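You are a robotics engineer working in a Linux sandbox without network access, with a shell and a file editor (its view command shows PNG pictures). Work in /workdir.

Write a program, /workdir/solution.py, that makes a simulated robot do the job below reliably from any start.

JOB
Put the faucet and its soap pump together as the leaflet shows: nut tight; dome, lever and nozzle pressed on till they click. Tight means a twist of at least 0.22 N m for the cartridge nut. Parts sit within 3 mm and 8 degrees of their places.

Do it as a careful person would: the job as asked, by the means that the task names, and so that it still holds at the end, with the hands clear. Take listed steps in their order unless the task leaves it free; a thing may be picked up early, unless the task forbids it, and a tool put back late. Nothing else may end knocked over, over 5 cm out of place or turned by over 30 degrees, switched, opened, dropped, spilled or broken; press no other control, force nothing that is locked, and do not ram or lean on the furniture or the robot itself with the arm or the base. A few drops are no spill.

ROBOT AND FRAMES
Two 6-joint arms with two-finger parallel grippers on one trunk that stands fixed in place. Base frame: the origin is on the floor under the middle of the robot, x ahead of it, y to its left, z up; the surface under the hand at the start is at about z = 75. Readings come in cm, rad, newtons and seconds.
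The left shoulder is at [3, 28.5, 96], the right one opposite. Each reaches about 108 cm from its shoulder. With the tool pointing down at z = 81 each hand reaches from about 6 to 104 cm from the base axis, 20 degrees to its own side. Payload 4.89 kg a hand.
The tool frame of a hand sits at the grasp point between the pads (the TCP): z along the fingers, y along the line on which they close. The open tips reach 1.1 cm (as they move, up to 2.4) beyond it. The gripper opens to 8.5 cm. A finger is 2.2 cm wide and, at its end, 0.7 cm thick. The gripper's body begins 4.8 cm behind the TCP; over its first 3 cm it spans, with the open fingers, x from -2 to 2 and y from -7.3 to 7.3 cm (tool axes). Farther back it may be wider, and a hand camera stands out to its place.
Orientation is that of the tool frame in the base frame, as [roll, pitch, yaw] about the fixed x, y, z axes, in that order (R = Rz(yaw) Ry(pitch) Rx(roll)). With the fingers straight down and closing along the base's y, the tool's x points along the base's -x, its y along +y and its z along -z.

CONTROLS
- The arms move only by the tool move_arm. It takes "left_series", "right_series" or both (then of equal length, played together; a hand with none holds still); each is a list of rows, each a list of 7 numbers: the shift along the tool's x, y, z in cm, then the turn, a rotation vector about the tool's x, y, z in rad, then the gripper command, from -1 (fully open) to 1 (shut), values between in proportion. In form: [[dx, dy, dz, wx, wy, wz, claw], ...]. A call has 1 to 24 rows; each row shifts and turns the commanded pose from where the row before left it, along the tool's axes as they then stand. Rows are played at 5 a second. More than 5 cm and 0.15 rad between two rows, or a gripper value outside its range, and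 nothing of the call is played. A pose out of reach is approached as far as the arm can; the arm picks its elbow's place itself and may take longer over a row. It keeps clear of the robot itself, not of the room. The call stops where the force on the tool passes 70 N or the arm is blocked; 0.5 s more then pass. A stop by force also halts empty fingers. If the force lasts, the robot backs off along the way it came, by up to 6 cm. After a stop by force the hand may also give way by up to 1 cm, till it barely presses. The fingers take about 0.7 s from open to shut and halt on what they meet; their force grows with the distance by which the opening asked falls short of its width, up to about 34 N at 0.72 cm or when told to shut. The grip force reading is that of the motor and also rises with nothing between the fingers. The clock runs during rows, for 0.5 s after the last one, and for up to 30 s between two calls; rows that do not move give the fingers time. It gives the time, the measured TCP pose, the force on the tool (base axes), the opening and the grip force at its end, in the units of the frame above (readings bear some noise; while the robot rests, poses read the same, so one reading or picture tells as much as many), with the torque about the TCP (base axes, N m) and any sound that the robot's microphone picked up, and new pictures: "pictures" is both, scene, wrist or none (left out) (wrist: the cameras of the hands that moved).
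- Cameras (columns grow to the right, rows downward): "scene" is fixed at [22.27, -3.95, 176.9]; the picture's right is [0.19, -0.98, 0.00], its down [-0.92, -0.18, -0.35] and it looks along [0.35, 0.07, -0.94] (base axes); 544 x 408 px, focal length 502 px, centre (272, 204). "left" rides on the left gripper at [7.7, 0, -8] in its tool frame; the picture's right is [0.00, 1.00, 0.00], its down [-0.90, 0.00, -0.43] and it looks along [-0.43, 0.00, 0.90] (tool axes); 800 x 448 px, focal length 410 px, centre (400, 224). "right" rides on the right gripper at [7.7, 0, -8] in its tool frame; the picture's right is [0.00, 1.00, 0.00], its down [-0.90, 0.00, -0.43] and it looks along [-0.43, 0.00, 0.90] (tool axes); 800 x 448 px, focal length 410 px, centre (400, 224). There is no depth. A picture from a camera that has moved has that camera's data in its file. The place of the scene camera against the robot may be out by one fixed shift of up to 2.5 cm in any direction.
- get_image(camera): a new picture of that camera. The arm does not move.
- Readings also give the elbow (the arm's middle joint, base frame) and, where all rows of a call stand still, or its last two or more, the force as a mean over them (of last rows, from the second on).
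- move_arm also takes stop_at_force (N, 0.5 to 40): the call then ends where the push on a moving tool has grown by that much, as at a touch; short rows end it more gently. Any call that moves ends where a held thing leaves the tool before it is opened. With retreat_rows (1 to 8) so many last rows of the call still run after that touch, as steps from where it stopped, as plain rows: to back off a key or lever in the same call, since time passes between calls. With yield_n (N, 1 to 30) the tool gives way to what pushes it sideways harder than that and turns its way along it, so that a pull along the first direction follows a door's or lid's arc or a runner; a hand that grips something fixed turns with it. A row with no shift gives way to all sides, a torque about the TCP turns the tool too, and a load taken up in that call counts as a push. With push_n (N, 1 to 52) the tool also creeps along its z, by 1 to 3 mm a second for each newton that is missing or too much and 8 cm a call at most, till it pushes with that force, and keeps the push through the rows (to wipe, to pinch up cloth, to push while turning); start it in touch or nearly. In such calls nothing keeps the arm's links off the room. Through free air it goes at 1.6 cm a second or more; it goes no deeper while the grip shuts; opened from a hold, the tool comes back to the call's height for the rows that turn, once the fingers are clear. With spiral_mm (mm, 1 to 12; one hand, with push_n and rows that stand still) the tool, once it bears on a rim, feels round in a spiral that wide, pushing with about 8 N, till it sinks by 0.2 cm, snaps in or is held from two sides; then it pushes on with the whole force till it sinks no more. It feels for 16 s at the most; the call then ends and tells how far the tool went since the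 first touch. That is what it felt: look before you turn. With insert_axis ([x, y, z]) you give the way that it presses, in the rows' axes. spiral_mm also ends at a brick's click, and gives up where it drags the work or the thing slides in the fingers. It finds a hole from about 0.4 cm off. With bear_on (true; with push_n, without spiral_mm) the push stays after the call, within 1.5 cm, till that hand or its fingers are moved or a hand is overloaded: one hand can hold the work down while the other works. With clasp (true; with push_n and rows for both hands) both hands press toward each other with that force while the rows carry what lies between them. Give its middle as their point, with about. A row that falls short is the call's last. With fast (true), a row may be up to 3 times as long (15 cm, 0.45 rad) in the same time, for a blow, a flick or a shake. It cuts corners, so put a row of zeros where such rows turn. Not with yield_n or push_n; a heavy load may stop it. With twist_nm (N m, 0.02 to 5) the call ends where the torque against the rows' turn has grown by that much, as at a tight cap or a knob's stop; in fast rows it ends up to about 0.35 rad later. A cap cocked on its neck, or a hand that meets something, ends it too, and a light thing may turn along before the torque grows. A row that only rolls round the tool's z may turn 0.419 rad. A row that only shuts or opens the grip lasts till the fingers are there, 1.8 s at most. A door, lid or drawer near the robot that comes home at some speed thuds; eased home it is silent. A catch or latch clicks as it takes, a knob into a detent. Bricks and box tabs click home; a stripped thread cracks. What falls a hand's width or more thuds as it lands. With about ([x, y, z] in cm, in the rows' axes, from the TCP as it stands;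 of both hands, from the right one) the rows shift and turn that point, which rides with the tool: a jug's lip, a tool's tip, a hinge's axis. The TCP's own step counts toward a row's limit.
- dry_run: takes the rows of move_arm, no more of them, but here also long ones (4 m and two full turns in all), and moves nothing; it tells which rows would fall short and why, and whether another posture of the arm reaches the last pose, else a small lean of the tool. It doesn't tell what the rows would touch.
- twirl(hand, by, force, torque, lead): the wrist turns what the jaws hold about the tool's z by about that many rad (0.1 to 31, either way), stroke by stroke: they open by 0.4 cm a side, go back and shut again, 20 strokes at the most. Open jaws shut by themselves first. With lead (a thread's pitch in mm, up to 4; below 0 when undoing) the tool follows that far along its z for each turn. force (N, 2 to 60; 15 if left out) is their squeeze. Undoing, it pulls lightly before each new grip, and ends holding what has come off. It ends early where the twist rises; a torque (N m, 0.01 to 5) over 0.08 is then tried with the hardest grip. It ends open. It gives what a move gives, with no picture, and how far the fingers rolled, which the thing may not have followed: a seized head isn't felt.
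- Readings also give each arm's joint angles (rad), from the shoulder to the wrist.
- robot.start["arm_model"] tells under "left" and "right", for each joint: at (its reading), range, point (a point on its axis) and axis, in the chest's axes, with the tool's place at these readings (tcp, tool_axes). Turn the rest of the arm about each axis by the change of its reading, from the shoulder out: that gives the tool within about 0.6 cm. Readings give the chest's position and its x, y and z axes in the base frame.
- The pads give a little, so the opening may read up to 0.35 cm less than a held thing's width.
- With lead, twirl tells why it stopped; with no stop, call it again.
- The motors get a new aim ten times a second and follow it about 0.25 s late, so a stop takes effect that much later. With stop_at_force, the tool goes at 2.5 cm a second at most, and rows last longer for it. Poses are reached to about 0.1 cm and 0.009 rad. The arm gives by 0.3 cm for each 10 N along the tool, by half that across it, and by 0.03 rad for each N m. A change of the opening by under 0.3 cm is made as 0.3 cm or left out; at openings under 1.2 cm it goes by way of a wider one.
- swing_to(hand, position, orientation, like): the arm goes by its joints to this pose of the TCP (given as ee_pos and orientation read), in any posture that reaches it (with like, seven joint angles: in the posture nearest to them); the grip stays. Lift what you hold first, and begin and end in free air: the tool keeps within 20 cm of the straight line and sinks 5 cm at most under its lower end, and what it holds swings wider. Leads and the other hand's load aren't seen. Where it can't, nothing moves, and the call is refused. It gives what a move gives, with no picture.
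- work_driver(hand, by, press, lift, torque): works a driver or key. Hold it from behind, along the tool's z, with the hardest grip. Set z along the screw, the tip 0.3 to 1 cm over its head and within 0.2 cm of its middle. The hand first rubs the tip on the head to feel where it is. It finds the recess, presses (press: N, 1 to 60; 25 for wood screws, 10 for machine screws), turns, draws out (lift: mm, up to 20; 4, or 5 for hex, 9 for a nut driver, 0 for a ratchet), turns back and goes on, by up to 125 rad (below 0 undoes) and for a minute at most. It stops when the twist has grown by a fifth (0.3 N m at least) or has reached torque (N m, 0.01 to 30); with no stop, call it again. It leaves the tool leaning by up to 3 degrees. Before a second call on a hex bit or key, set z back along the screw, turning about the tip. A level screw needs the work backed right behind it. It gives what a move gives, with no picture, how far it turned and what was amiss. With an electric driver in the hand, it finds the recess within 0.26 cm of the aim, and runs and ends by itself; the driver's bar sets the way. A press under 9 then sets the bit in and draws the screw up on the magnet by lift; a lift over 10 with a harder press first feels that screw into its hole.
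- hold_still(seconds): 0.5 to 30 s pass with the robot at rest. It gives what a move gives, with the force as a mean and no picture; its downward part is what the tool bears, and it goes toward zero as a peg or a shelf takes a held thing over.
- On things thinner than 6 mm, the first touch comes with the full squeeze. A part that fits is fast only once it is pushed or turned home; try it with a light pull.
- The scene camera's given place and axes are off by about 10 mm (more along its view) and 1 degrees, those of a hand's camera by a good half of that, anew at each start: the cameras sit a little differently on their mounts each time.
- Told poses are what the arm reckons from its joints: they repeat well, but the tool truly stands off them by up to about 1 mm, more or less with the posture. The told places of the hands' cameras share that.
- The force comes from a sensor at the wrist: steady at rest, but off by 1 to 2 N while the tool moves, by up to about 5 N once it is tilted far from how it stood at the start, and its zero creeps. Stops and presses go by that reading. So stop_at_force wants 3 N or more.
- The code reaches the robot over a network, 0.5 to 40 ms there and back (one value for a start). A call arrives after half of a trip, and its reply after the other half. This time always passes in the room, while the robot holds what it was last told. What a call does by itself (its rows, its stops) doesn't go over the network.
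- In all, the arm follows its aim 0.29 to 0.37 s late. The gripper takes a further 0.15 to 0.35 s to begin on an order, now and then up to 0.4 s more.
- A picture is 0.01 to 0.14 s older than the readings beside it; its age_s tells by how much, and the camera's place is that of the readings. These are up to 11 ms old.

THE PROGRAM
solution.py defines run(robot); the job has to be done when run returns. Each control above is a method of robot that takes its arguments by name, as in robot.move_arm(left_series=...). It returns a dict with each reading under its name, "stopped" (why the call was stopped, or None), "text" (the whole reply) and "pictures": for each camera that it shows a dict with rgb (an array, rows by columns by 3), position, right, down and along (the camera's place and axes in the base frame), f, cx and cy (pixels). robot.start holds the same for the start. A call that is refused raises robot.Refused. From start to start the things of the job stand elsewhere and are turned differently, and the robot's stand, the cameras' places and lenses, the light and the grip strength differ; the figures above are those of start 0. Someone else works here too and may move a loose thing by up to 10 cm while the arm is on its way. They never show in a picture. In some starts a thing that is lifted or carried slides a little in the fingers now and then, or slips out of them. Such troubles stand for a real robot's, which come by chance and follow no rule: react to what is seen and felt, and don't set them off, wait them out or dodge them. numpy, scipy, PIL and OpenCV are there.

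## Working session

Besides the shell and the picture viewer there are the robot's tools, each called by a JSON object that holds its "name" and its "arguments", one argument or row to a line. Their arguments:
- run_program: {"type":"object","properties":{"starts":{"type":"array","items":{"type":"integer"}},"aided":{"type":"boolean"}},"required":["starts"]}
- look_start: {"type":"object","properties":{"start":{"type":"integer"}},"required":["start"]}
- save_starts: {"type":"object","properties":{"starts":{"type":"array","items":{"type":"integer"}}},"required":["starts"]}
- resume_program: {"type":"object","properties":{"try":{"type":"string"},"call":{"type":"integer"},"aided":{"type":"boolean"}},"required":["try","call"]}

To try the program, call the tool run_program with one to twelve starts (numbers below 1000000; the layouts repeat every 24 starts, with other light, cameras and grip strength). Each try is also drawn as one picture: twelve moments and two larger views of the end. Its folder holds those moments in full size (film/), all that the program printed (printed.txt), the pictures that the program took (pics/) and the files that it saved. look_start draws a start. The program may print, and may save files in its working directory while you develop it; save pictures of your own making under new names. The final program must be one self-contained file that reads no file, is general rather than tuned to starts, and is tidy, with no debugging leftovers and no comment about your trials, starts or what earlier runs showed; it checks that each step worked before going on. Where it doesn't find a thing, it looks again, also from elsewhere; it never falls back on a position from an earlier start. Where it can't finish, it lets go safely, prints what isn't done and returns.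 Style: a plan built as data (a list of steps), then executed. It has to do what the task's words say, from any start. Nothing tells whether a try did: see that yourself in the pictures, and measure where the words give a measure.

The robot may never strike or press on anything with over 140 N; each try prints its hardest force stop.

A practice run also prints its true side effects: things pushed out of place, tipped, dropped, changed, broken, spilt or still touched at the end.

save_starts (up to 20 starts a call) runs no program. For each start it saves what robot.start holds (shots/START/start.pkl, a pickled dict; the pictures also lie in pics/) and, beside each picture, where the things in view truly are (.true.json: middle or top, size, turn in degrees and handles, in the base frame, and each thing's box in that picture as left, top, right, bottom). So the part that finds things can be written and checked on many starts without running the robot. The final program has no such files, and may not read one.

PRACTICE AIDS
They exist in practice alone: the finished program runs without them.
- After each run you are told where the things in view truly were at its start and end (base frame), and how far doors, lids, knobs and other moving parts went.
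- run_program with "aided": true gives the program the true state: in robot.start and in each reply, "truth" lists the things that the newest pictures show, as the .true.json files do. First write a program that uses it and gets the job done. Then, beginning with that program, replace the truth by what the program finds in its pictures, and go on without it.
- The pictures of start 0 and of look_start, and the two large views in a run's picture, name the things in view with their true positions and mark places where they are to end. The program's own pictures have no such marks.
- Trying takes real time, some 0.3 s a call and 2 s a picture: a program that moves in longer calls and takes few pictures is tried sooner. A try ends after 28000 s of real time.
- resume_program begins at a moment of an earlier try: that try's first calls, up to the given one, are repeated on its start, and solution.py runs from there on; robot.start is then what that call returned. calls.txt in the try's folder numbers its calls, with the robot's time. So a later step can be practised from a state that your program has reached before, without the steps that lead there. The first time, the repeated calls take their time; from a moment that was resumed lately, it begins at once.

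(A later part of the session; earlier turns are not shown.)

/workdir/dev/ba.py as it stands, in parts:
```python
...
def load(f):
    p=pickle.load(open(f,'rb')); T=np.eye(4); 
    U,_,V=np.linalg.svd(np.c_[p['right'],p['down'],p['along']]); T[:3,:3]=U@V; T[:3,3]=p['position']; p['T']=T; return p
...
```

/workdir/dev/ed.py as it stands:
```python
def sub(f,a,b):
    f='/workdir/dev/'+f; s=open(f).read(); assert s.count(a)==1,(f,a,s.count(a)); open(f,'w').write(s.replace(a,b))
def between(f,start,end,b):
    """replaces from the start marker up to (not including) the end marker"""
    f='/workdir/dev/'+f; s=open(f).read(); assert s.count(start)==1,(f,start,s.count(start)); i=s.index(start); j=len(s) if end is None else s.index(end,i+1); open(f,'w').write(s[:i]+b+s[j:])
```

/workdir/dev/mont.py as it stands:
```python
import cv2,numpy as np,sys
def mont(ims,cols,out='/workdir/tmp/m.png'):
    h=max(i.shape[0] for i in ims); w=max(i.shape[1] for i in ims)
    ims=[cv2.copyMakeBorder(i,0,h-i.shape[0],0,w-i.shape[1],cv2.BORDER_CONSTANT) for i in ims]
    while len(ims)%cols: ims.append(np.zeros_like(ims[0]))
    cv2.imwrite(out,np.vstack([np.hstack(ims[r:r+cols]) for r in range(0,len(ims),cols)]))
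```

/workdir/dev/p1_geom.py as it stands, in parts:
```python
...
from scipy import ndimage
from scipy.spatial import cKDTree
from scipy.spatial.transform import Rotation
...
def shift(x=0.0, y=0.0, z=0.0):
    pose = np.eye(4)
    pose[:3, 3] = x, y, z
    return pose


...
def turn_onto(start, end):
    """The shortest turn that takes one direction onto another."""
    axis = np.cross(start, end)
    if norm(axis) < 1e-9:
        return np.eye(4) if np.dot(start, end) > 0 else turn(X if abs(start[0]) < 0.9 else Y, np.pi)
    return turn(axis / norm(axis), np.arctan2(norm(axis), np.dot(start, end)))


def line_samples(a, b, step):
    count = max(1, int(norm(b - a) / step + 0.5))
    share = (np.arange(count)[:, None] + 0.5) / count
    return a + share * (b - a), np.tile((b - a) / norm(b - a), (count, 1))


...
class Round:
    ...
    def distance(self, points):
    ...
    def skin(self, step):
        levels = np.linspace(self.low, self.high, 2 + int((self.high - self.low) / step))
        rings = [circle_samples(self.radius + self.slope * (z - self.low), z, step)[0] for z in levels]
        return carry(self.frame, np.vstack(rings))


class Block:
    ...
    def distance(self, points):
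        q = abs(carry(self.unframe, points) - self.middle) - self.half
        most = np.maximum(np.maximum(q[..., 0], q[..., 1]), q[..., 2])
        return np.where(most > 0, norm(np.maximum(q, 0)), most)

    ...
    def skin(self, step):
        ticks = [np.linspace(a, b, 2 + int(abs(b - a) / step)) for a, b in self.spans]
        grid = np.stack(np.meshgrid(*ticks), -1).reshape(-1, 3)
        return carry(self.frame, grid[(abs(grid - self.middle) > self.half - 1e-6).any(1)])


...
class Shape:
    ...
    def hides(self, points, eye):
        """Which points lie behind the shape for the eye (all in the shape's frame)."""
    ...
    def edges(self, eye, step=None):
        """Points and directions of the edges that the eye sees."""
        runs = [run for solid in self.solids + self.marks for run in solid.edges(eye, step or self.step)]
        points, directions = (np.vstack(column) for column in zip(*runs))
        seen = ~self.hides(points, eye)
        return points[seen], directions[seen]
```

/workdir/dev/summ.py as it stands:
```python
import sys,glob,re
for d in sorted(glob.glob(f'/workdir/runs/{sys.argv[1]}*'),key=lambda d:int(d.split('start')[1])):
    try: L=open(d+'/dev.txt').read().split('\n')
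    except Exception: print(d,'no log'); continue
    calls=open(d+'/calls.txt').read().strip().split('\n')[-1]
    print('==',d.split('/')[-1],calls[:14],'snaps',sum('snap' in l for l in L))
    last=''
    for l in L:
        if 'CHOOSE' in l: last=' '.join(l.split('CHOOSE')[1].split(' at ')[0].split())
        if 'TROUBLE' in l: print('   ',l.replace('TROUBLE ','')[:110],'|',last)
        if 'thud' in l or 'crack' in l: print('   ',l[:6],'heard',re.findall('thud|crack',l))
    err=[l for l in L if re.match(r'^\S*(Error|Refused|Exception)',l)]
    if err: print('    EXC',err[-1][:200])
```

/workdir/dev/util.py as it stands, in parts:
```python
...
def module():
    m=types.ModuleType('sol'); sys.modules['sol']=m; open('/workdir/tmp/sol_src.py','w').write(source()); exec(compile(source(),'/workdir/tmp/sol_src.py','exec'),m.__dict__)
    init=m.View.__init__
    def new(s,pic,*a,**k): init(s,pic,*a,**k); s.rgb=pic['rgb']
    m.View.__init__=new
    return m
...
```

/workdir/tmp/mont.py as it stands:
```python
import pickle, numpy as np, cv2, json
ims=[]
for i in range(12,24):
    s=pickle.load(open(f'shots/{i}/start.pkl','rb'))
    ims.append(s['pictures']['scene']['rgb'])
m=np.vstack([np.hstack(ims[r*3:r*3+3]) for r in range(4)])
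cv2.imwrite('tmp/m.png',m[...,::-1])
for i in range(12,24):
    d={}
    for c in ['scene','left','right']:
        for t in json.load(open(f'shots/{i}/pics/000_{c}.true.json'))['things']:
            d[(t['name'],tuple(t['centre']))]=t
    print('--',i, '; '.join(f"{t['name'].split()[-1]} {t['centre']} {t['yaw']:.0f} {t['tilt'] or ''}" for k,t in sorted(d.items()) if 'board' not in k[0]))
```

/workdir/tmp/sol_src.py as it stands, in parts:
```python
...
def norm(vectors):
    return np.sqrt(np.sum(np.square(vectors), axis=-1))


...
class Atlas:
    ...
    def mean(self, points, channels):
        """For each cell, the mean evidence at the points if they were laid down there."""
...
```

{"name": "run_program", "arguments": {
  "starts": [13,14,16,18,19,21,23,2],
  "aided": true
}}

```text
start 13: the program ran to its end; ended at 473 s after 195 calls; force stops 0; side effects: tap cartridge on the floor; picture: runs/014_start13/film.png
truly, at the start (base frame, cm): bearing ring middle [51.1, -0.3, 75.4], turned -73.0 degrees; bearing ring middle [53.8, -10.9, 75.4], turned -71.0 degrees; swivel spout middle [59.3, 18.3, 78.3], turned 111.0 degrees; faucet cartridge middle [55.6, -29.7, 78.2], turned -24.0 degrees; soap pump middle [86.9, 28.7, 77.9], turned -70.0 degrees; cartridge nut middle [98.5, -28.5, 75.9], turned -43.0 degrees; dome cover middle [59.9, -19.1, 76.3], turned -171.0 degrees; faucet lever middle [72.2, -32.7, 76.9], turned -112.0 degrees; pump nozzle middle [59.0, 7.6, 76.2], turned -119.0 degrees; kick board clip middle [60.8, -40.5, 75.7], turned -90.0 degrees; spout rest middle [64.9, 19.4, 77.5], turned -103.0 degrees; pump block middle [77.0, 30.5, 76.0], turned -90.0 degrees; kick board clip middle [73.8, -40.5, 75.7], turned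 -90.0 degrees
truly, at the end (base frame, cm): bearing ring middle [55.6, 5.5, 75.4], turned 180.0 degrees; bearing ring middle [53.5, -10.0, 75.4], turned -72.0 degrees; swivel spout middle [64.4, 18.8, 77.4], turned 96.0 degrees; soap pump middle [71.5, -7.5, 83.1], turned -82.0 degrees; cartridge nut middle [98.5, -28.5, 75.9], turned -43.0 degrees; dome cover middle [59.9, -19.1, 76.3], turned -171.0 degrees; faucet lever middle [65.9, -27.6, 76.3], turned 80.0 degrees; pump nozzle middle [54.0, -11.6, 76.1], turned 112.0 degrees; spout rest middle [64.9, 19.4, 77.5], turned -103.0 degrees; pump block middle [77.0, 30.5, 76.0], turned -90.0 degrees; oak kick board middle [68.0, -49.9, 80.4], turned -180.0 degrees; kick board clip middle [60.8, -40.5, 75.7], turned -90.0 degrees; faucet leaflet middle [97.5, 1.7, 88.3], turned -93.0 degrees; board rest middle [68.0, -49.2, 76.3], turned 180.0 degrees; kick board clip middle [73.8, -40.5, 75.7], turned -90.0 degrees

start 14: the program ran to its end; ended at 625 s after 254 calls; force stops 0; side effects: none; picture: runs/014_start14/film.png
truly, at the start (base frame, cm): bearing ring middle [51.7, -10.8, 75.4], turned -7.0 degrees; bearing ring middle [71.6, -24.2, 75.4], turned 165.0 degrees; swivel spout middle [51.2, 6.1, 77.9], turned 21.0 degrees; faucet cartridge middle [64.0, -18.5, 78.2], turned 55.0 degrees; soap pump middle [75.7, 16.0, 77.9], turned 47.0 degrees; cartridge nut middle [83.8, -31.2, 75.9], turned -33.0 degrees; dome cover middle [54.0, -22.2, 76.3], turned 147.0 degrees; faucet lever middle [76.5, -12.1, 76.9], turned -121.0 degrees; pump nozzle middle [56.1, 37.5, 76.2], turned 73.0 degrees; pump block middle [72.0, 35.5, 76.0], turned -90.0 degrees; spout rest middle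 [66.0, 25.5, 77.5], turned -90.0 degrees; kick board clip middle [55.8, -35.5, 75.7], turned -90.0 degrees; oak kick board middle [63.0, -44.9, 80.4], turned -180.0 degrees
truly, at the end (base frame, cm): bearing ring middle [51.7, -11.3, 75.4], turned 2.0 degrees; bearing ring middle [71.6, -24.2, 75.4], turned 165.0 degrees; swivel spout middle [47.1, 11.0, 76.9], turned -56.0 degrees; faucet cartridge middle [57.3, 16.7, 76.3], turned 67.0 degrees; soap pump middle [54.0, 14.3, 76.3], turned 43.0 degrees; cartridge nut middle [84.2, -33.4, 75.9], turned -49.0 degrees; dome cover middle [66.3, 8.5, 89.6], turned 176.0 degrees; faucet lever middle [82.8, -5.4, 76.3], turned 3.0 degrees; pump nozzle middle [54.8, 33.9, 76.2], turned 176.0 degrees; spout rest middle [66.0, 25.5, 77.5], turned -90.0 degrees; oak kick board middle [63.0, -44.9, 80.4], turned -180.0 degrees; pump block middle [72.0, 35.5, 76.0], turned -90.0 degrees; kick board clip middle [55.8, -35.5, 75.7], turned -90.0 degrees; board rest middle [63.0, -44.2, 76.3], turned 180.0 degrees; kick board clip middle [68.8, -35.5, 75.7], turned -90.0 degrees; cabinet floor panel middle [63.0, -65.5, 76.9], turned -90.0 degrees

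start 16: the program ran to its end; ended at 530 s after 217 calls; force stops 0; side effects: tap pump on the floor; picture: runs/014_start16/film.png
truly, at the start (base frame, cm): bearing ring middle [62.8, -42.9, 75.4], turned -142.0 degrees; bearing ring middle [55.4, -7.7, 75.4], turned -155.0 degrees; swivel spout middle [66.0, 5.8, 80.4], turned -73.0 degrees; faucet cartridge middle [53.4, -40.8, 78.2], turned -94.0 degrees; soap pump middle [61.4, 16.8, 77.9], turned 61.0 degrees; cartridge nut middle [49.4, -34.5, 75.9], turned -21.0 degrees; dome cover middle [64.2, -27.5, 76.3], turned 59.0 degrees; faucet lever middle [74.1, -38.4, 76.9], turned -167.0 degrees; pump nozzle middle [48.7, -0.3, 76.2], turned -76.0 degrees; kick board clip middle [55.8, -50.5, 75.7], turned -90.0 degrees; oak kick board middle [63.0, -59.9, 80.4], turned -180.0 degrees; kick board clip middle [68.8, -50.5, 75.7], turned -90.0 degrees; board rest middle [63.0, -59.2, 76.3], turned -180.0 degrees; spout rest middle [66.3, 5.9, 77.5], turned -73.0 degrees
truly, at the end (base frame, cm): bearing ring middle [61.5, -41.2, 75.4], turned -135.0 degrees; bearing ring middle [55.3, -7.2, 75.4], turned -159.0 degrees; swivel spout middle [65.9, 5.6, 80.4], turned -73.0 degrees; faucet cartridge middle [76.3, -44.8, 76.3], turned -100.0 degrees; soap pump middle [41.4, -98.0, 1.3], turned -138.0 degrees; cartridge nut middle [49.4, -34.5, 75.9], turned -21.0 degrees; dome cover middle [64.8, -27.3, 77.3], turned 61.0 degrees; faucet lever middle [79.1, 0.8, 76.4], turned 99.0 degrees; pump nozzle middle [68.2, -28.0, 76.2], turned -91.0 degrees; spout rest middle [66.2, 5.8, 77.5], turned -74.0 degrees; pump block middle [72.0, 20.5, 76.0], turned -90.0 degrees; faucet leaflet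 middle [90.9, -3.4, 88.3], turned -86.0 degrees; oak kick board middle [63.0, -59.9, 80.4], turned -180.0 degrees; kick board clip middle [55.8, -50.5, 75.7], turned -90.0 degrees; board rest middle [63.0, -59.2, 76.3], turned -180.0 degrees; kick board clip middle [68.8, -50.5, 75.7], turned -90.0 degrees

start 18: the program ran to its end; ended at 573 s after 233 calls; force stops 0; side effects: tap nozzle on the floor; picture: runs/014_start18/film.png
truly, at the start (base frame, cm): bearing ring middle [56.0, -22.9, 75.4], turned -123.0 degrees; bearing ring middle [70.1, -21.4, 75.4], turned -172.0 degrees; swivel spout middle [64.4, 12.9, 80.4], turned -98.0 degrees; faucet cartridge middle [77.7, -43.4, 78.2], turned 54.0 degrees; soap pump middle [56.4, -5.1, 77.9], turned -139.0 degrees; cartridge nut middle [47.5, -7.0, 75.9], turned 41.0 degrees; dome cover middle [81.2, -31.6, 76.3], turned -166.0 degrees; faucet lever middle [69.8, -31.1, 76.9], turned 112.0 degrees; pump nozzle middle [49.0, 5.9, 76.2], turned 139.0 degrees; spout rest middle [66.8, 15.0, 77.5], turned -83.0 degrees; oak kick board middle [63.0, -54.9, 80.4], turned -180.0 degrees; kick board clip middle [55.8, -45.5, 75.7], turned -90.0 degrees; pump block middle [72.0, 25.5, 76.0], turned -90.0 degrees; kick board clip middle [68.8, -45.5, 75.7], turned -90.0 degrees; board rest middle [63.0, -54.2, 76.3], turned -180.0 degrees
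truly, at the end (base frame, cm): bearing ring middle [44.5, -13.7, 75.4], turned -136.0 degrees; bearing ring middle [70.1, -21.4, 75.4], turned -172.0 degrees; swivel spout middle [58.6, -8.9, 76.9], turned -107.0 degrees; soap pump middle [56.2, -7.5, 76.3], turned 116.0 degrees; cartridge nut middle [49.3, -6.0, 75.9], turned 39.0 degrees; dome cover middle [83.6, -31.7, 76.3], turned -167.0 degrees; faucet lever middle [63.3, -7.0, 83.2], turned -158.0 degrees; pump nozzle middle [14.2, -60.6, 0.8], turned -131.0 degrees; spout rest middle [70.4, 16.4, 77.5], turned -88.0 degrees; faucet leaflet middle [91.4, -3.1, 88.3], turned -89.0 degrees; pump block middle [72.0, 25.5, 76.0], turned -90.0 degrees

start 19: the program ran to its end; ended at 641 s after 253 calls; force stops 0; side effects: none; picture: runs/014_start19/film.png
truly, at the start (base frame, cm): bearing ring middle [91.4, -33.5, 75.4], turned -109.0 degrees; bearing ring middle [55.7, -22.1, 75.4], turned -89.0 degrees; swivel spout middle [72.3, 15.0, 78.3], turned -147.0 degrees; faucet cartridge middle [78.5, -17.0, 78.2], turned -151.0 degrees; soap pump middle [59.9, 32.9, 77.9], turned -156.0 degrees; cartridge nut middle [70.2, -18.3, 75.9], turned -144.0 degrees; dome cover middle [66.6, -30.5, 76.3], turned -113.0 degrees; faucet lever middle [56.2, -7.2, 76.9], turned 124.0 degrees; pump nozzle middle [80.8, 31.2, 76.2], turned 120.0 degrees; pump block middle [72.0, 30.5, 76.0], turned -90.0 degrees; spout rest middle [66.2, 19.7, 77.5], turned -98.0 degrees; kick board clip middle [55.8, -40.5, 75.7], turned -90.0 degrees; faucet leaflet middle [94.3, 3.7, 88.3], turned -93.0 degrees
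truly, at the end (base frame, cm): bearing ring middle [91.4, -33.5, 75.4], turned -109.0 degrees; bearing ring middle [58.3, -16.0, 75.4], turned -87.0 degrees; swivel spout middle [70.3, 13.0, 77.4], turned -68.0 degrees; faucet cartridge middle [80.1, -3.2, 76.3], turned -150.0 degrees; soap pump middle [59.8, 33.1, 76.3], turned -163.0 degrees; cartridge nut middle [81.3, -9.6, 75.9], turned -133.0 degrees; dome cover middle [66.0, -2.7, 83.3], turned 20.0 degrees; faucet lever middle [45.5, -16.8, 76.2], turned -140.0 degrees; pump nozzle middle [77.3, 14.1, 76.2], turned 152.0 degrees; spout rest middle [66.2, 19.7, 77.5], turned -98.0 degrees; pump block middle [72.0, 30.5, 76.0], turned -90.0 degrees; faucet leaflet middle [94.4, 3.8, 88.3], turned -92.0 degrees; oak kick board middle [63.0, -49.9, 80.4], turned -180.0 degrees; kick board clip middle [55.8, -40.5, 75.7], turned -90.0 degrees; board rest middle [63.0, -49.2, 76.3], turned 180.0 degrees; kick board clip middle [68.8, -40.5, 75.7], turned -90.0 degrees

start 21: the program ran to its end; ended at 573 s after 228 calls; force stops 0; side effects: none; picture: runs/014_start21/film.png
truly, at the start (base frame, cm): bearing ring middle [54.6, -19.2, 75.4], turned -40.0 degrees; bearing ring middle [58.3, -40.7, 75.4], turned -121.0 degrees; swivel spout middle [68.3, 7.1, 78.3], turned -118.0 degrees; faucet cartridge middle [55.8, -7.6, 78.2], turned 99.0 degrees; soap pump middle [62.7, 23.3, 77.9], turned 111.0 degrees; cartridge nut middle [65.4, -30.1, 75.9], turned 41.0 degrees; dome cover middle [75.1, -28.2, 76.3], turned -59.0 degrees; faucet lever middle [92.6, -38.0, 76.9], turned -155.0 degrees; pump nozzle middle [48.5, -0.5, 76.2], turned -6.0 degrees; kick board clip middle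 [68.8, -50.5, 75.7], turned -90.0 degrees; oak kick board middle [63.0, -59.9, 80.4], turned -180.0 degrees; kick board clip middle [55.8, -50.5, 75.7], turned -90.0 degrees; board rest middle [63.0, -59.2, 76.3], turned 180.0 degrees; spout rest middle [67.3, 10.0, 77.5], turned -89.0 degrees; pump block middle [72.0, 20.5, 76.0], turned -90.0 degrees
truly, at the end (base frame, cm): bearing ring middle [54.6, -19.2, 75.4], turned -40.0 degrees; bearing ring middle [61.3, -26.9, 76.4], turned -108.0 degrees; swivel spout middle [59.8, -0.6, 77.5], turned 114.0 degrees; faucet cartridge middle [59.9, -13.4, 78.2], turned 169.0 degrees; soap pump middle [66.5, -17.5, 83.1], turned 82.0 degrees; cartridge nut middle [65.5, -27.2, 75.9], turned -1.0 degrees; dome cover middle [79.9, -27.0, 76.3], turned -70.0 degrees; faucet lever middle [54.2, 0.9, 76.9], turned 96.0 degrees; pump nozzle middle [48.1, -0.3, 76.2], turned -3.0 degrees; spout rest middle [67.2, 10.0, 77.5], turned -89.0 degrees; pump block middle [72.0, 20.5, 76.0], turned -90.0 degrees; faucet leaflet middle [94.0, -8.5, 88.3], turned -95.0 degrees

start 23: the program ran to its end; ended at 523 s after 218 calls; force stops 0; side effects: tap pump on the floor; picture: runs/014_start23/film.png
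truly, at the start (base frame, cm): bearing ring middle [62.7, -30.2, 75.4], turned -105.0 degrees; bearing ring middle [45.1, -36.0, 75.4], turned -180.0 degrees; swivel spout middle [55.7, 7.6, 80.4], turned -66.0 degrees; faucet cartridge middle [72.8, -35.1, 78.2], turned -143.0 degrees; soap pump middle [61.7, 23.8, 77.9], turned -152.0 degrees; cartridge nut middle [47.8, -27.1, 75.9], turned 37.0 degrees; dome cover middle [65.7, -43.7, 76.3], turned 92.0 degrees; faucet lever middle [76.3, -44.8, 76.9], turned -24.0 degrees; pump nozzle middle [52.3, 20.9, 76.2], turned 136.0 degrees; pump block middle [63.4, 20.4, 76.0], turned -87.0 degrees; spout rest middle [56.0, 7.7, 77.5], turned -66.0 degrees; kick board clip middle [58.8, -50.5, 75.7], turned -90.0 degrees; oak kick board middle [53.0, -59.9, 80.4], turned -180.0 degrees; kick board clip middle [45.8, -50.5, 75.7], turned -90.0 degrees; board rest middle [53.0, -59.2, 76.3], turned -180.0 degrees; faucet leaflet middle [83.5, -9.7, 88.3], turned -87.0 degrees
truly, at the end (base frame, cm): bearing ring middle [62.7, -30.2, 75.4], turned -105.0 degrees; bearing ring middle [41.5, -12.8, 75.4], turned -88.0 degrees; swivel spout middle [58.2, 8.8, 80.3], turned -65.0 degrees; faucet cartridge middle [78.6, -38.4, 76.5], turned -87.0 degrees; cartridge nut middle [47.8, -27.1, 75.9], turned 38.0 degrees; dome cover middle [70.1, -48.7, 76.3], turned 101.0 degrees; faucet lever middle [76.7, -44.9, 76.9], turned -26.0 degrees; pump nozzle middle [50.9, -17.0, 83.2], turned 88.0 degrees; spout rest middle [56.0, 7.7, 77.5], turned -66.0 degrees; pump block middle [63.4, 20.4, 76.0], turned -87.0 degrees; oak kick board middle [53.0, -59.9, 80.4], turned -180.0 degrees; faucet leaflet middle [83.5, -9.7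, 88.3], turned -87.0 degrees; kick board clip middle [45.8, -50.5, 75.7], turned -90.0 degrees; kick board clip middle [58.8, -50.5, 75.7], turned -90.0 degrees; board rest middle [53.0, -59.2, 76.3], turned -180.0 degrees

start 2: the program ran to its end; ended at 556 s after 225 calls; force stops 0; side effects: tap cartridge on the floor; faucet set leaflet is still touched; picture: runs/014_start2/film.png
truly, at the start (base frame, cm): bearing ring middle [82.4, 7.3, 75.4], turned 26.0 degrees; bearing ring middle [93.3, 24.4, 75.4], turned -3.0 degrees; swivel spout middle [86.9, 5.4, 77.9], turned 139.0 degrees; faucet cartridge middle [77.6, 29.6, 78.2], turned 85.0 degrees; soap pump middle [65.7, 0.2, 77.9], turned -133.0 degrees; cartridge nut middle [85.5, 28.8, 75.9], turned 57.0 degrees; dome cover middle [63.7, 23.5, 76.3], turned -22.0 degrees; faucet lever middle [73.8, 38.4, 76.9], turned 108.0 degrees; pump nozzle middle [80.4, -21.0, 76.2], turned 160.0 degrees; faucet leaflet middle [45.2, 0.0, 88.3], turned 91.0 degrees; pump block middle [68.0, -20.5, 76.0], turned 90.0 degrees
truly, at the end (base frame, cm): bearing ring middle [82.4, 7.3, 75.4], turned 26.0 degrees; bearing ring middle [91.0, 23.5, 75.4], turned -5.0 degrees; swivel spout middle [86.9, 5.4, 77.9], turned 139.0 degrees; faucet cartridge middle [86.6, 21.9, 1.3], turned -1.0 degrees; soap pump middle [70.0, -1.7, 76.3], turned 96.0 degrees; cartridge nut middle [75.8, 13.2, 84.5], turned 14.0 degrees; faucet lever middle [88.8, -8.8, 76.4], turned 52.0 degrees; pump nozzle middle [76.3, -10.5, 77.4], turned -14.0 degrees; spout rest middle [74.1, -11.0, 77.5], turned 88.0 degrees; pump block middle [68.0, -20.5, 76.0], turned 90.0 degrees; faucet leaflet middle [45.2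, 0.0, 88.3], turned 91.0 degrees
<run_path>.Trouble: the left arm did not get through: stopped in row 2 (left hand): the arm was blocked (upper arm on something outside); the commande
```

```bash
cd /workdir/dev; python - <<'E'
from util import *
rows=[]
for d in sorted(glob.glob('/workdir/runs/014_*')):
    D=pickle.load(open(d+'/drops.pkl','rb'))
    for c in D['cases']:
        t=c['truth']; rows.append((c['kind'],d.split('start')[1],c['spot'][2]-75,t and round(float(np.linalg.norm(np.array(t['centre'][:2])-c['spot'][:2])),0),t and t.get('tilt',0),t and round(t['centre'][2]-75,1)))
for k in sorted({r[0] for r in rows}):
    print(k,' | '.join(f"s{r[1]} h{r[2]:.0f} d{r[3]} t{r[4]} z{r[5]}".replace('.0 ',' ') for r in sorted((r for r in rows if r[0]==k),key=lambda r:r[2])))
E
python summ.py 014 | grep -v thud | cut -c1-170; tail -32 ../runs/014_start2/dev.txt | grep -v "^ \|\^" | cut -c1-250
```

```text
bearing ring s21 h17 d7 t23 z1.4 | s18 h17 d20 t0 z0.4 | s13 h17 d7 t180 z0.4 | s2 h17 d5 t0 z0.4 | s16 h17 d34 t0 z0.4 | s19 h17 d3 t0 z0.4 | s23 h17 d13 t180 z0.4 | s14 h17 d3 t0 z0.4
cartridge s23 h16 d6 t90 z1.5 | s18 h17 d4 t90 z1.3 | s19 h17 d8 t90 z1.3 | s21 h17 d2 t0 z3.2 | s13 h17 dNone tNone zNone | s16 h17 d23 t90 z1.3 | s2 h17 d18 t90 z-73.7 | s14 h17 d16 t90 z1.3
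cartridge nut s23 h11 d0 t0 z0.9 | s14 h13 d2 t0 z0.9 | s18 h14 d2 t0 z0.9 | s21 h18 d16 t0 z0.9 | s19 h19 d19 t180 z0.9 | s2 h19 d7 t90 z9.5
dome s18 h13 d2 t0 z1.3 | s2 h13 d2 t0 z1.3 | s21 h15 d5 t0 z1.3 | s16 h16 d7 t23 z2.3 | s19 h19 d6 t180 z8.3 | s14 h19 d0 t0 z14.6
lever s14 h13 d9 t173 z1.3 | s23 h15 d3 t0 z1.9 | s19 h16 d17 t90 z1.2 | s13 h17 d16 t173 z1.3 | s18 h19 d4 t90 z8.2 | s16 h19 d15 t90 z1.4 | s2 h19 d22 t90 z1.4 | s21 h19 d13 t0 z1.9
nozzle s16 h12 d10 t14 z2.0 | s18 h12 d73 t89 z-74.2 | s13 h12 d18 t88 z1.1 | s14 h17 d4 t180 z1.2 | s19 h17 d4 t180 z1.2 | s23 h17 d4 t155 z8.4 | s2 h18 d3 t0 z2.4
soap pump s13 h9 d0 t0 z8.1 | s14 h9 d18 t80 z1.3 | s21 h9 d0 t0 z8.1 | s18 h9 d0 t0 z2.9 | s2 h14 d11 t111 z1.7 | s16 h17 d89 t80 z-73.7 | s23 h17 d9 t80 z-73.7 | s19 h17 d12 t80 z1.3
spout s16 h15 d7 t0 z5.4 | s21 h16 d9 t153 z2.5 | s18 h16 d11 t90 z1.9 | s23 h17 d5 t23 z5.3 | s13 h17 d10 t90 z2.4 | s19 h18 d8 t90 z2.4 | s14 h18 d4 t90 z1.9
== 014_start2 225 555.8 s mo snaps 0
    [222] something near the spout has been moved | spout left cost 6.2
    [225] the left arm did not get through: stopped in row 2 (left hand): the arm was blocked (upper arm on someth | spout left cost 6.2
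== 014_start13 195 473.0 s ge snaps 0
    [141] something near the dome has been moved | dome right cost 2.8
    [143] there is no way to take the cartridge nut | dome right cost 2.8
== 014_start14 254 624.7 s ge snaps 0
== 014_start16 217 529.7 s ge snaps 0
    [165] something near the cartridge nut has been moved | cartridge nut right cost 2.5
== 014_start18 233 573.2 s ge snaps 0
== 014_start19 253 641.0 s ge snaps 0
== 014_start21 228 572.8 s ge snaps 0
    [104] the fingers met something on their way to the nozzle | nozzle right cost 2.6
== 014_start23 218 522.8 s ge snaps 0
    [144] the dome is no longer between the fingers | dome right cost 2.5
[222]   fit SPOUT 0.8 moved [ 0.03 -0.18 -0.02] [-0.7 -0.6  0.1] in deck [ 8.12 -7.38 -6.2 ]
[222]   fit SPOUT_REST 0.25 moved [ 0.06 -0.11 -0.  ] [-0.  -0.   0.6] in deck [  0.59 -17.12  -6.98]
[222]   fit PUMP_BLOCK 0.81 moved [0.01 0.11 0.  ] [-0.   0.  -0.1] in deck [ -5.49 -27.12  -7.03]
[222]   fit RING 0.8 moved [ 0.01 -0.12 -0.  ] [ 0.  0. -0.] in deck [ 8.97  0.68 -6.92]
[222] TROUBLE something near the spout has been moved
[223] move_arm l 1 {} pos [83.37, 1.39, 85.79] F [-0.6, 0.1, -0.6] w 7.48 0.1 
[224] move_arm l 5 {} pos [84.64, 2.83, 93.16] F [-0.1, 0.5, -0.4] w 7.48 0.1 the left upper arm leant on something, up to 52 N / hardest press of base, trunk or arm so far: 52 N
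[225] move_arm l 2 {} pos [84.61, 2.84, 93.21] F [0.2, -0.3, -1.3] w 7.48 0.0 the left upper arm leant on something, up to 82 N / hardest press of base, trunk or arm so far: 81 N / stops so far: 1 / stopped in row 2 (left hand): the arm was blocked (
[225] TROUBLE the left arm did not get through: stopped in row 2 (left hand): the arm was blocked (upper arm on something outside); the commanded pose is now the measured one
[225] Traceback (most recent call last):
<run_path>.Trouble: something near the spout has been moved

During handling of the above exception, another exception occurred:

Traceback (most recent call last):
<run_path>.Trouble: the left arm did not get through: stopped in row 2 (left hand): the arm was blocked (upper arm on something outside); the commanded pose is now the measured one
```

```bash
cd /workdir/dev; python - <<'E'
from ed import *
sub('p1_geom.py','from scipy.spatial import cKDTree','from scipy.spatial import ConvexHull, cKDTree')
sub('p1_geom.py','''def line_samples(''','''def angle_between(a, b):
    return np.arccos(np.clip(np.dot(a, b), -1, 1))


def all_directions(count):
    """Unit vectors spread evenly over the sphere."""
    z = 1 - (2 * np.arange(count) + 1) / count
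    angle = np.pi * (3 - np.sqrt(5)) * np.arange(count)
    return np.c_[np.sqrt(1 - z * z) * np.cos(angle), np.sqrt(1 - z * z) * np.sin(angle), z]


def line_samples(''')
sub('p1_geom.py','''        seen = ~self.hides(points, eye)
        return points[seen], directions[seen]
''','''        seen = ~self.hides(points, eye)
        return points[seen], directions[seen]

    def lying(self, down, height):
        """The pose in which the shape lies on a surface with one of its directions pointing down."""
        return shift(z=height + (self.skin @ down).max()) @ turn_onto(down, -Z)

    @functools.cached_property
    def hull(self):
        """The corners of the convex hull, from the centre of mass."""
        grid = np.mgrid[tuple(map(slice, self.skin.min(0), self.skin.max(0), [0.15] * 3))].reshape(3, -1).T
        return self.skin[ConvexHull(self.skin).vertices] - grid[self.distance(grid) < 0].mean(0)

    def settled(self, down):
        """The direction that points down once the shape, let go on a surface, has toppled to rest."""
        nudges = all_directions(60)
        for stride in (0.12, 0.04):
            for _ in range(40):
                near = down + stride * nudges
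                near /= norm(near)[:, None]
                heights = (self.hull @ near.T).max(0)
                if heights.min() > (self.hull @ down).max() - 0.03 * stride:
                    break
                down = near[np.argmin(heights)]
        return down
''')
E
python - <<'E'
from util import *
S=module()
for k in (S.spout,S.nut,S.cartridge,S.ring,S.dome,S.lever,S.pump,S.nozzle):
    sh=k.shape; t=time.time(); ways=[]; n=[]
    for d in S.all_directions(200):
        d=sh.settled(d)
        if not k.keyed: d=np.array([np.hypot(d[0],d[1]),0,d[2]])
        j=[i for i,w in enumerate(ways) if S.angle_between(w,d)<.35]
        if j: n[j[0]]+=1
        else: ways.append(d); n.append(1)
    print(k.name,round(time.time()-t,1),'com',(sh.skin[S.ConvexHull(sh.skin).vertices]-sh.hull)[0],' '.join(f'{w}x{c}' for w,c in zip(ways,n)))
E
```

```text
spout 0.1 com [6.34 0.01 3.74] [-0.19  0.01  0.98]x32 [-0.14  0.4   0.91]x5 [ 0.1  -0.99  0.02]x57 [ 0.1   0.99 -0.  ]x63 [-0.04 -0.75  0.66]x3 [ 0.24 -0.02 -0.97]x39 [ 0.24 -0.6  -0.76]x1
cartridge nut 0.0 com [0.04 0.02 1.06] [0. 0. 1.]x71 [ 1.  0. -0.]x69 [ 0.  0. -1.]x60
cartridge 0.0 com [0.02 0.   2.4 ] [ 1.  0. -0.]x9 [-1. -0.  0.]x26 [ 0.07 -1.   -0.  ]x26 [0.33 0.94 0.  ]x43 [ 0.59 -0.81  0.  ]x28 [-0.86 -0.51 -0.  ]x14 [-0.68  0.73 -0.  ]x22 [-0.19  0.98 -0.  ]x8 [-0.46 -0.89  0.  ]x7 [ 0.69  0.72 -0.  ]x2 [ 0.  0. -1.]x15
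bearing ring 0.0 com [0.07 0.07 0.45] [0. 0. 1.]x86 [ 1.  0. -0.]x31 [ 0.01  0.   -1.  ]x83
dome 0.1 com [-0.01 -0.01  1.65] [0. 0. 1.]x107 [1. 0. 0.]x43 [ 0.  0. -1.]x50
lever 0.1 com [0.46 0.   1.56] [-0.12  0.    0.99]x59 [ 0.15 -0.99 -0.01]x44 [ 0.16  0.99 -0.02]x44 [-1.   -0.   -0.01]x2 [-0. -0. -1.]x51
soap pump 0.0 com [0.02 0.02 3.06] [0. 0. 1.]x1 [ 0.98  0.   -0.19]x197 [ 0.01  0.   -1.  ]x2
nozzle 0.0 com [0.36 0.   1.21] [0. 0. 1.]x45 [ 0.17 -0.99 -0.03]x53 [ 0.17  0.98 -0.03]x50 [-0.94  0.35 -0.03]x3 [-1.    0.01 -0.02]x4 [ 0. -0. -1.]x45
```

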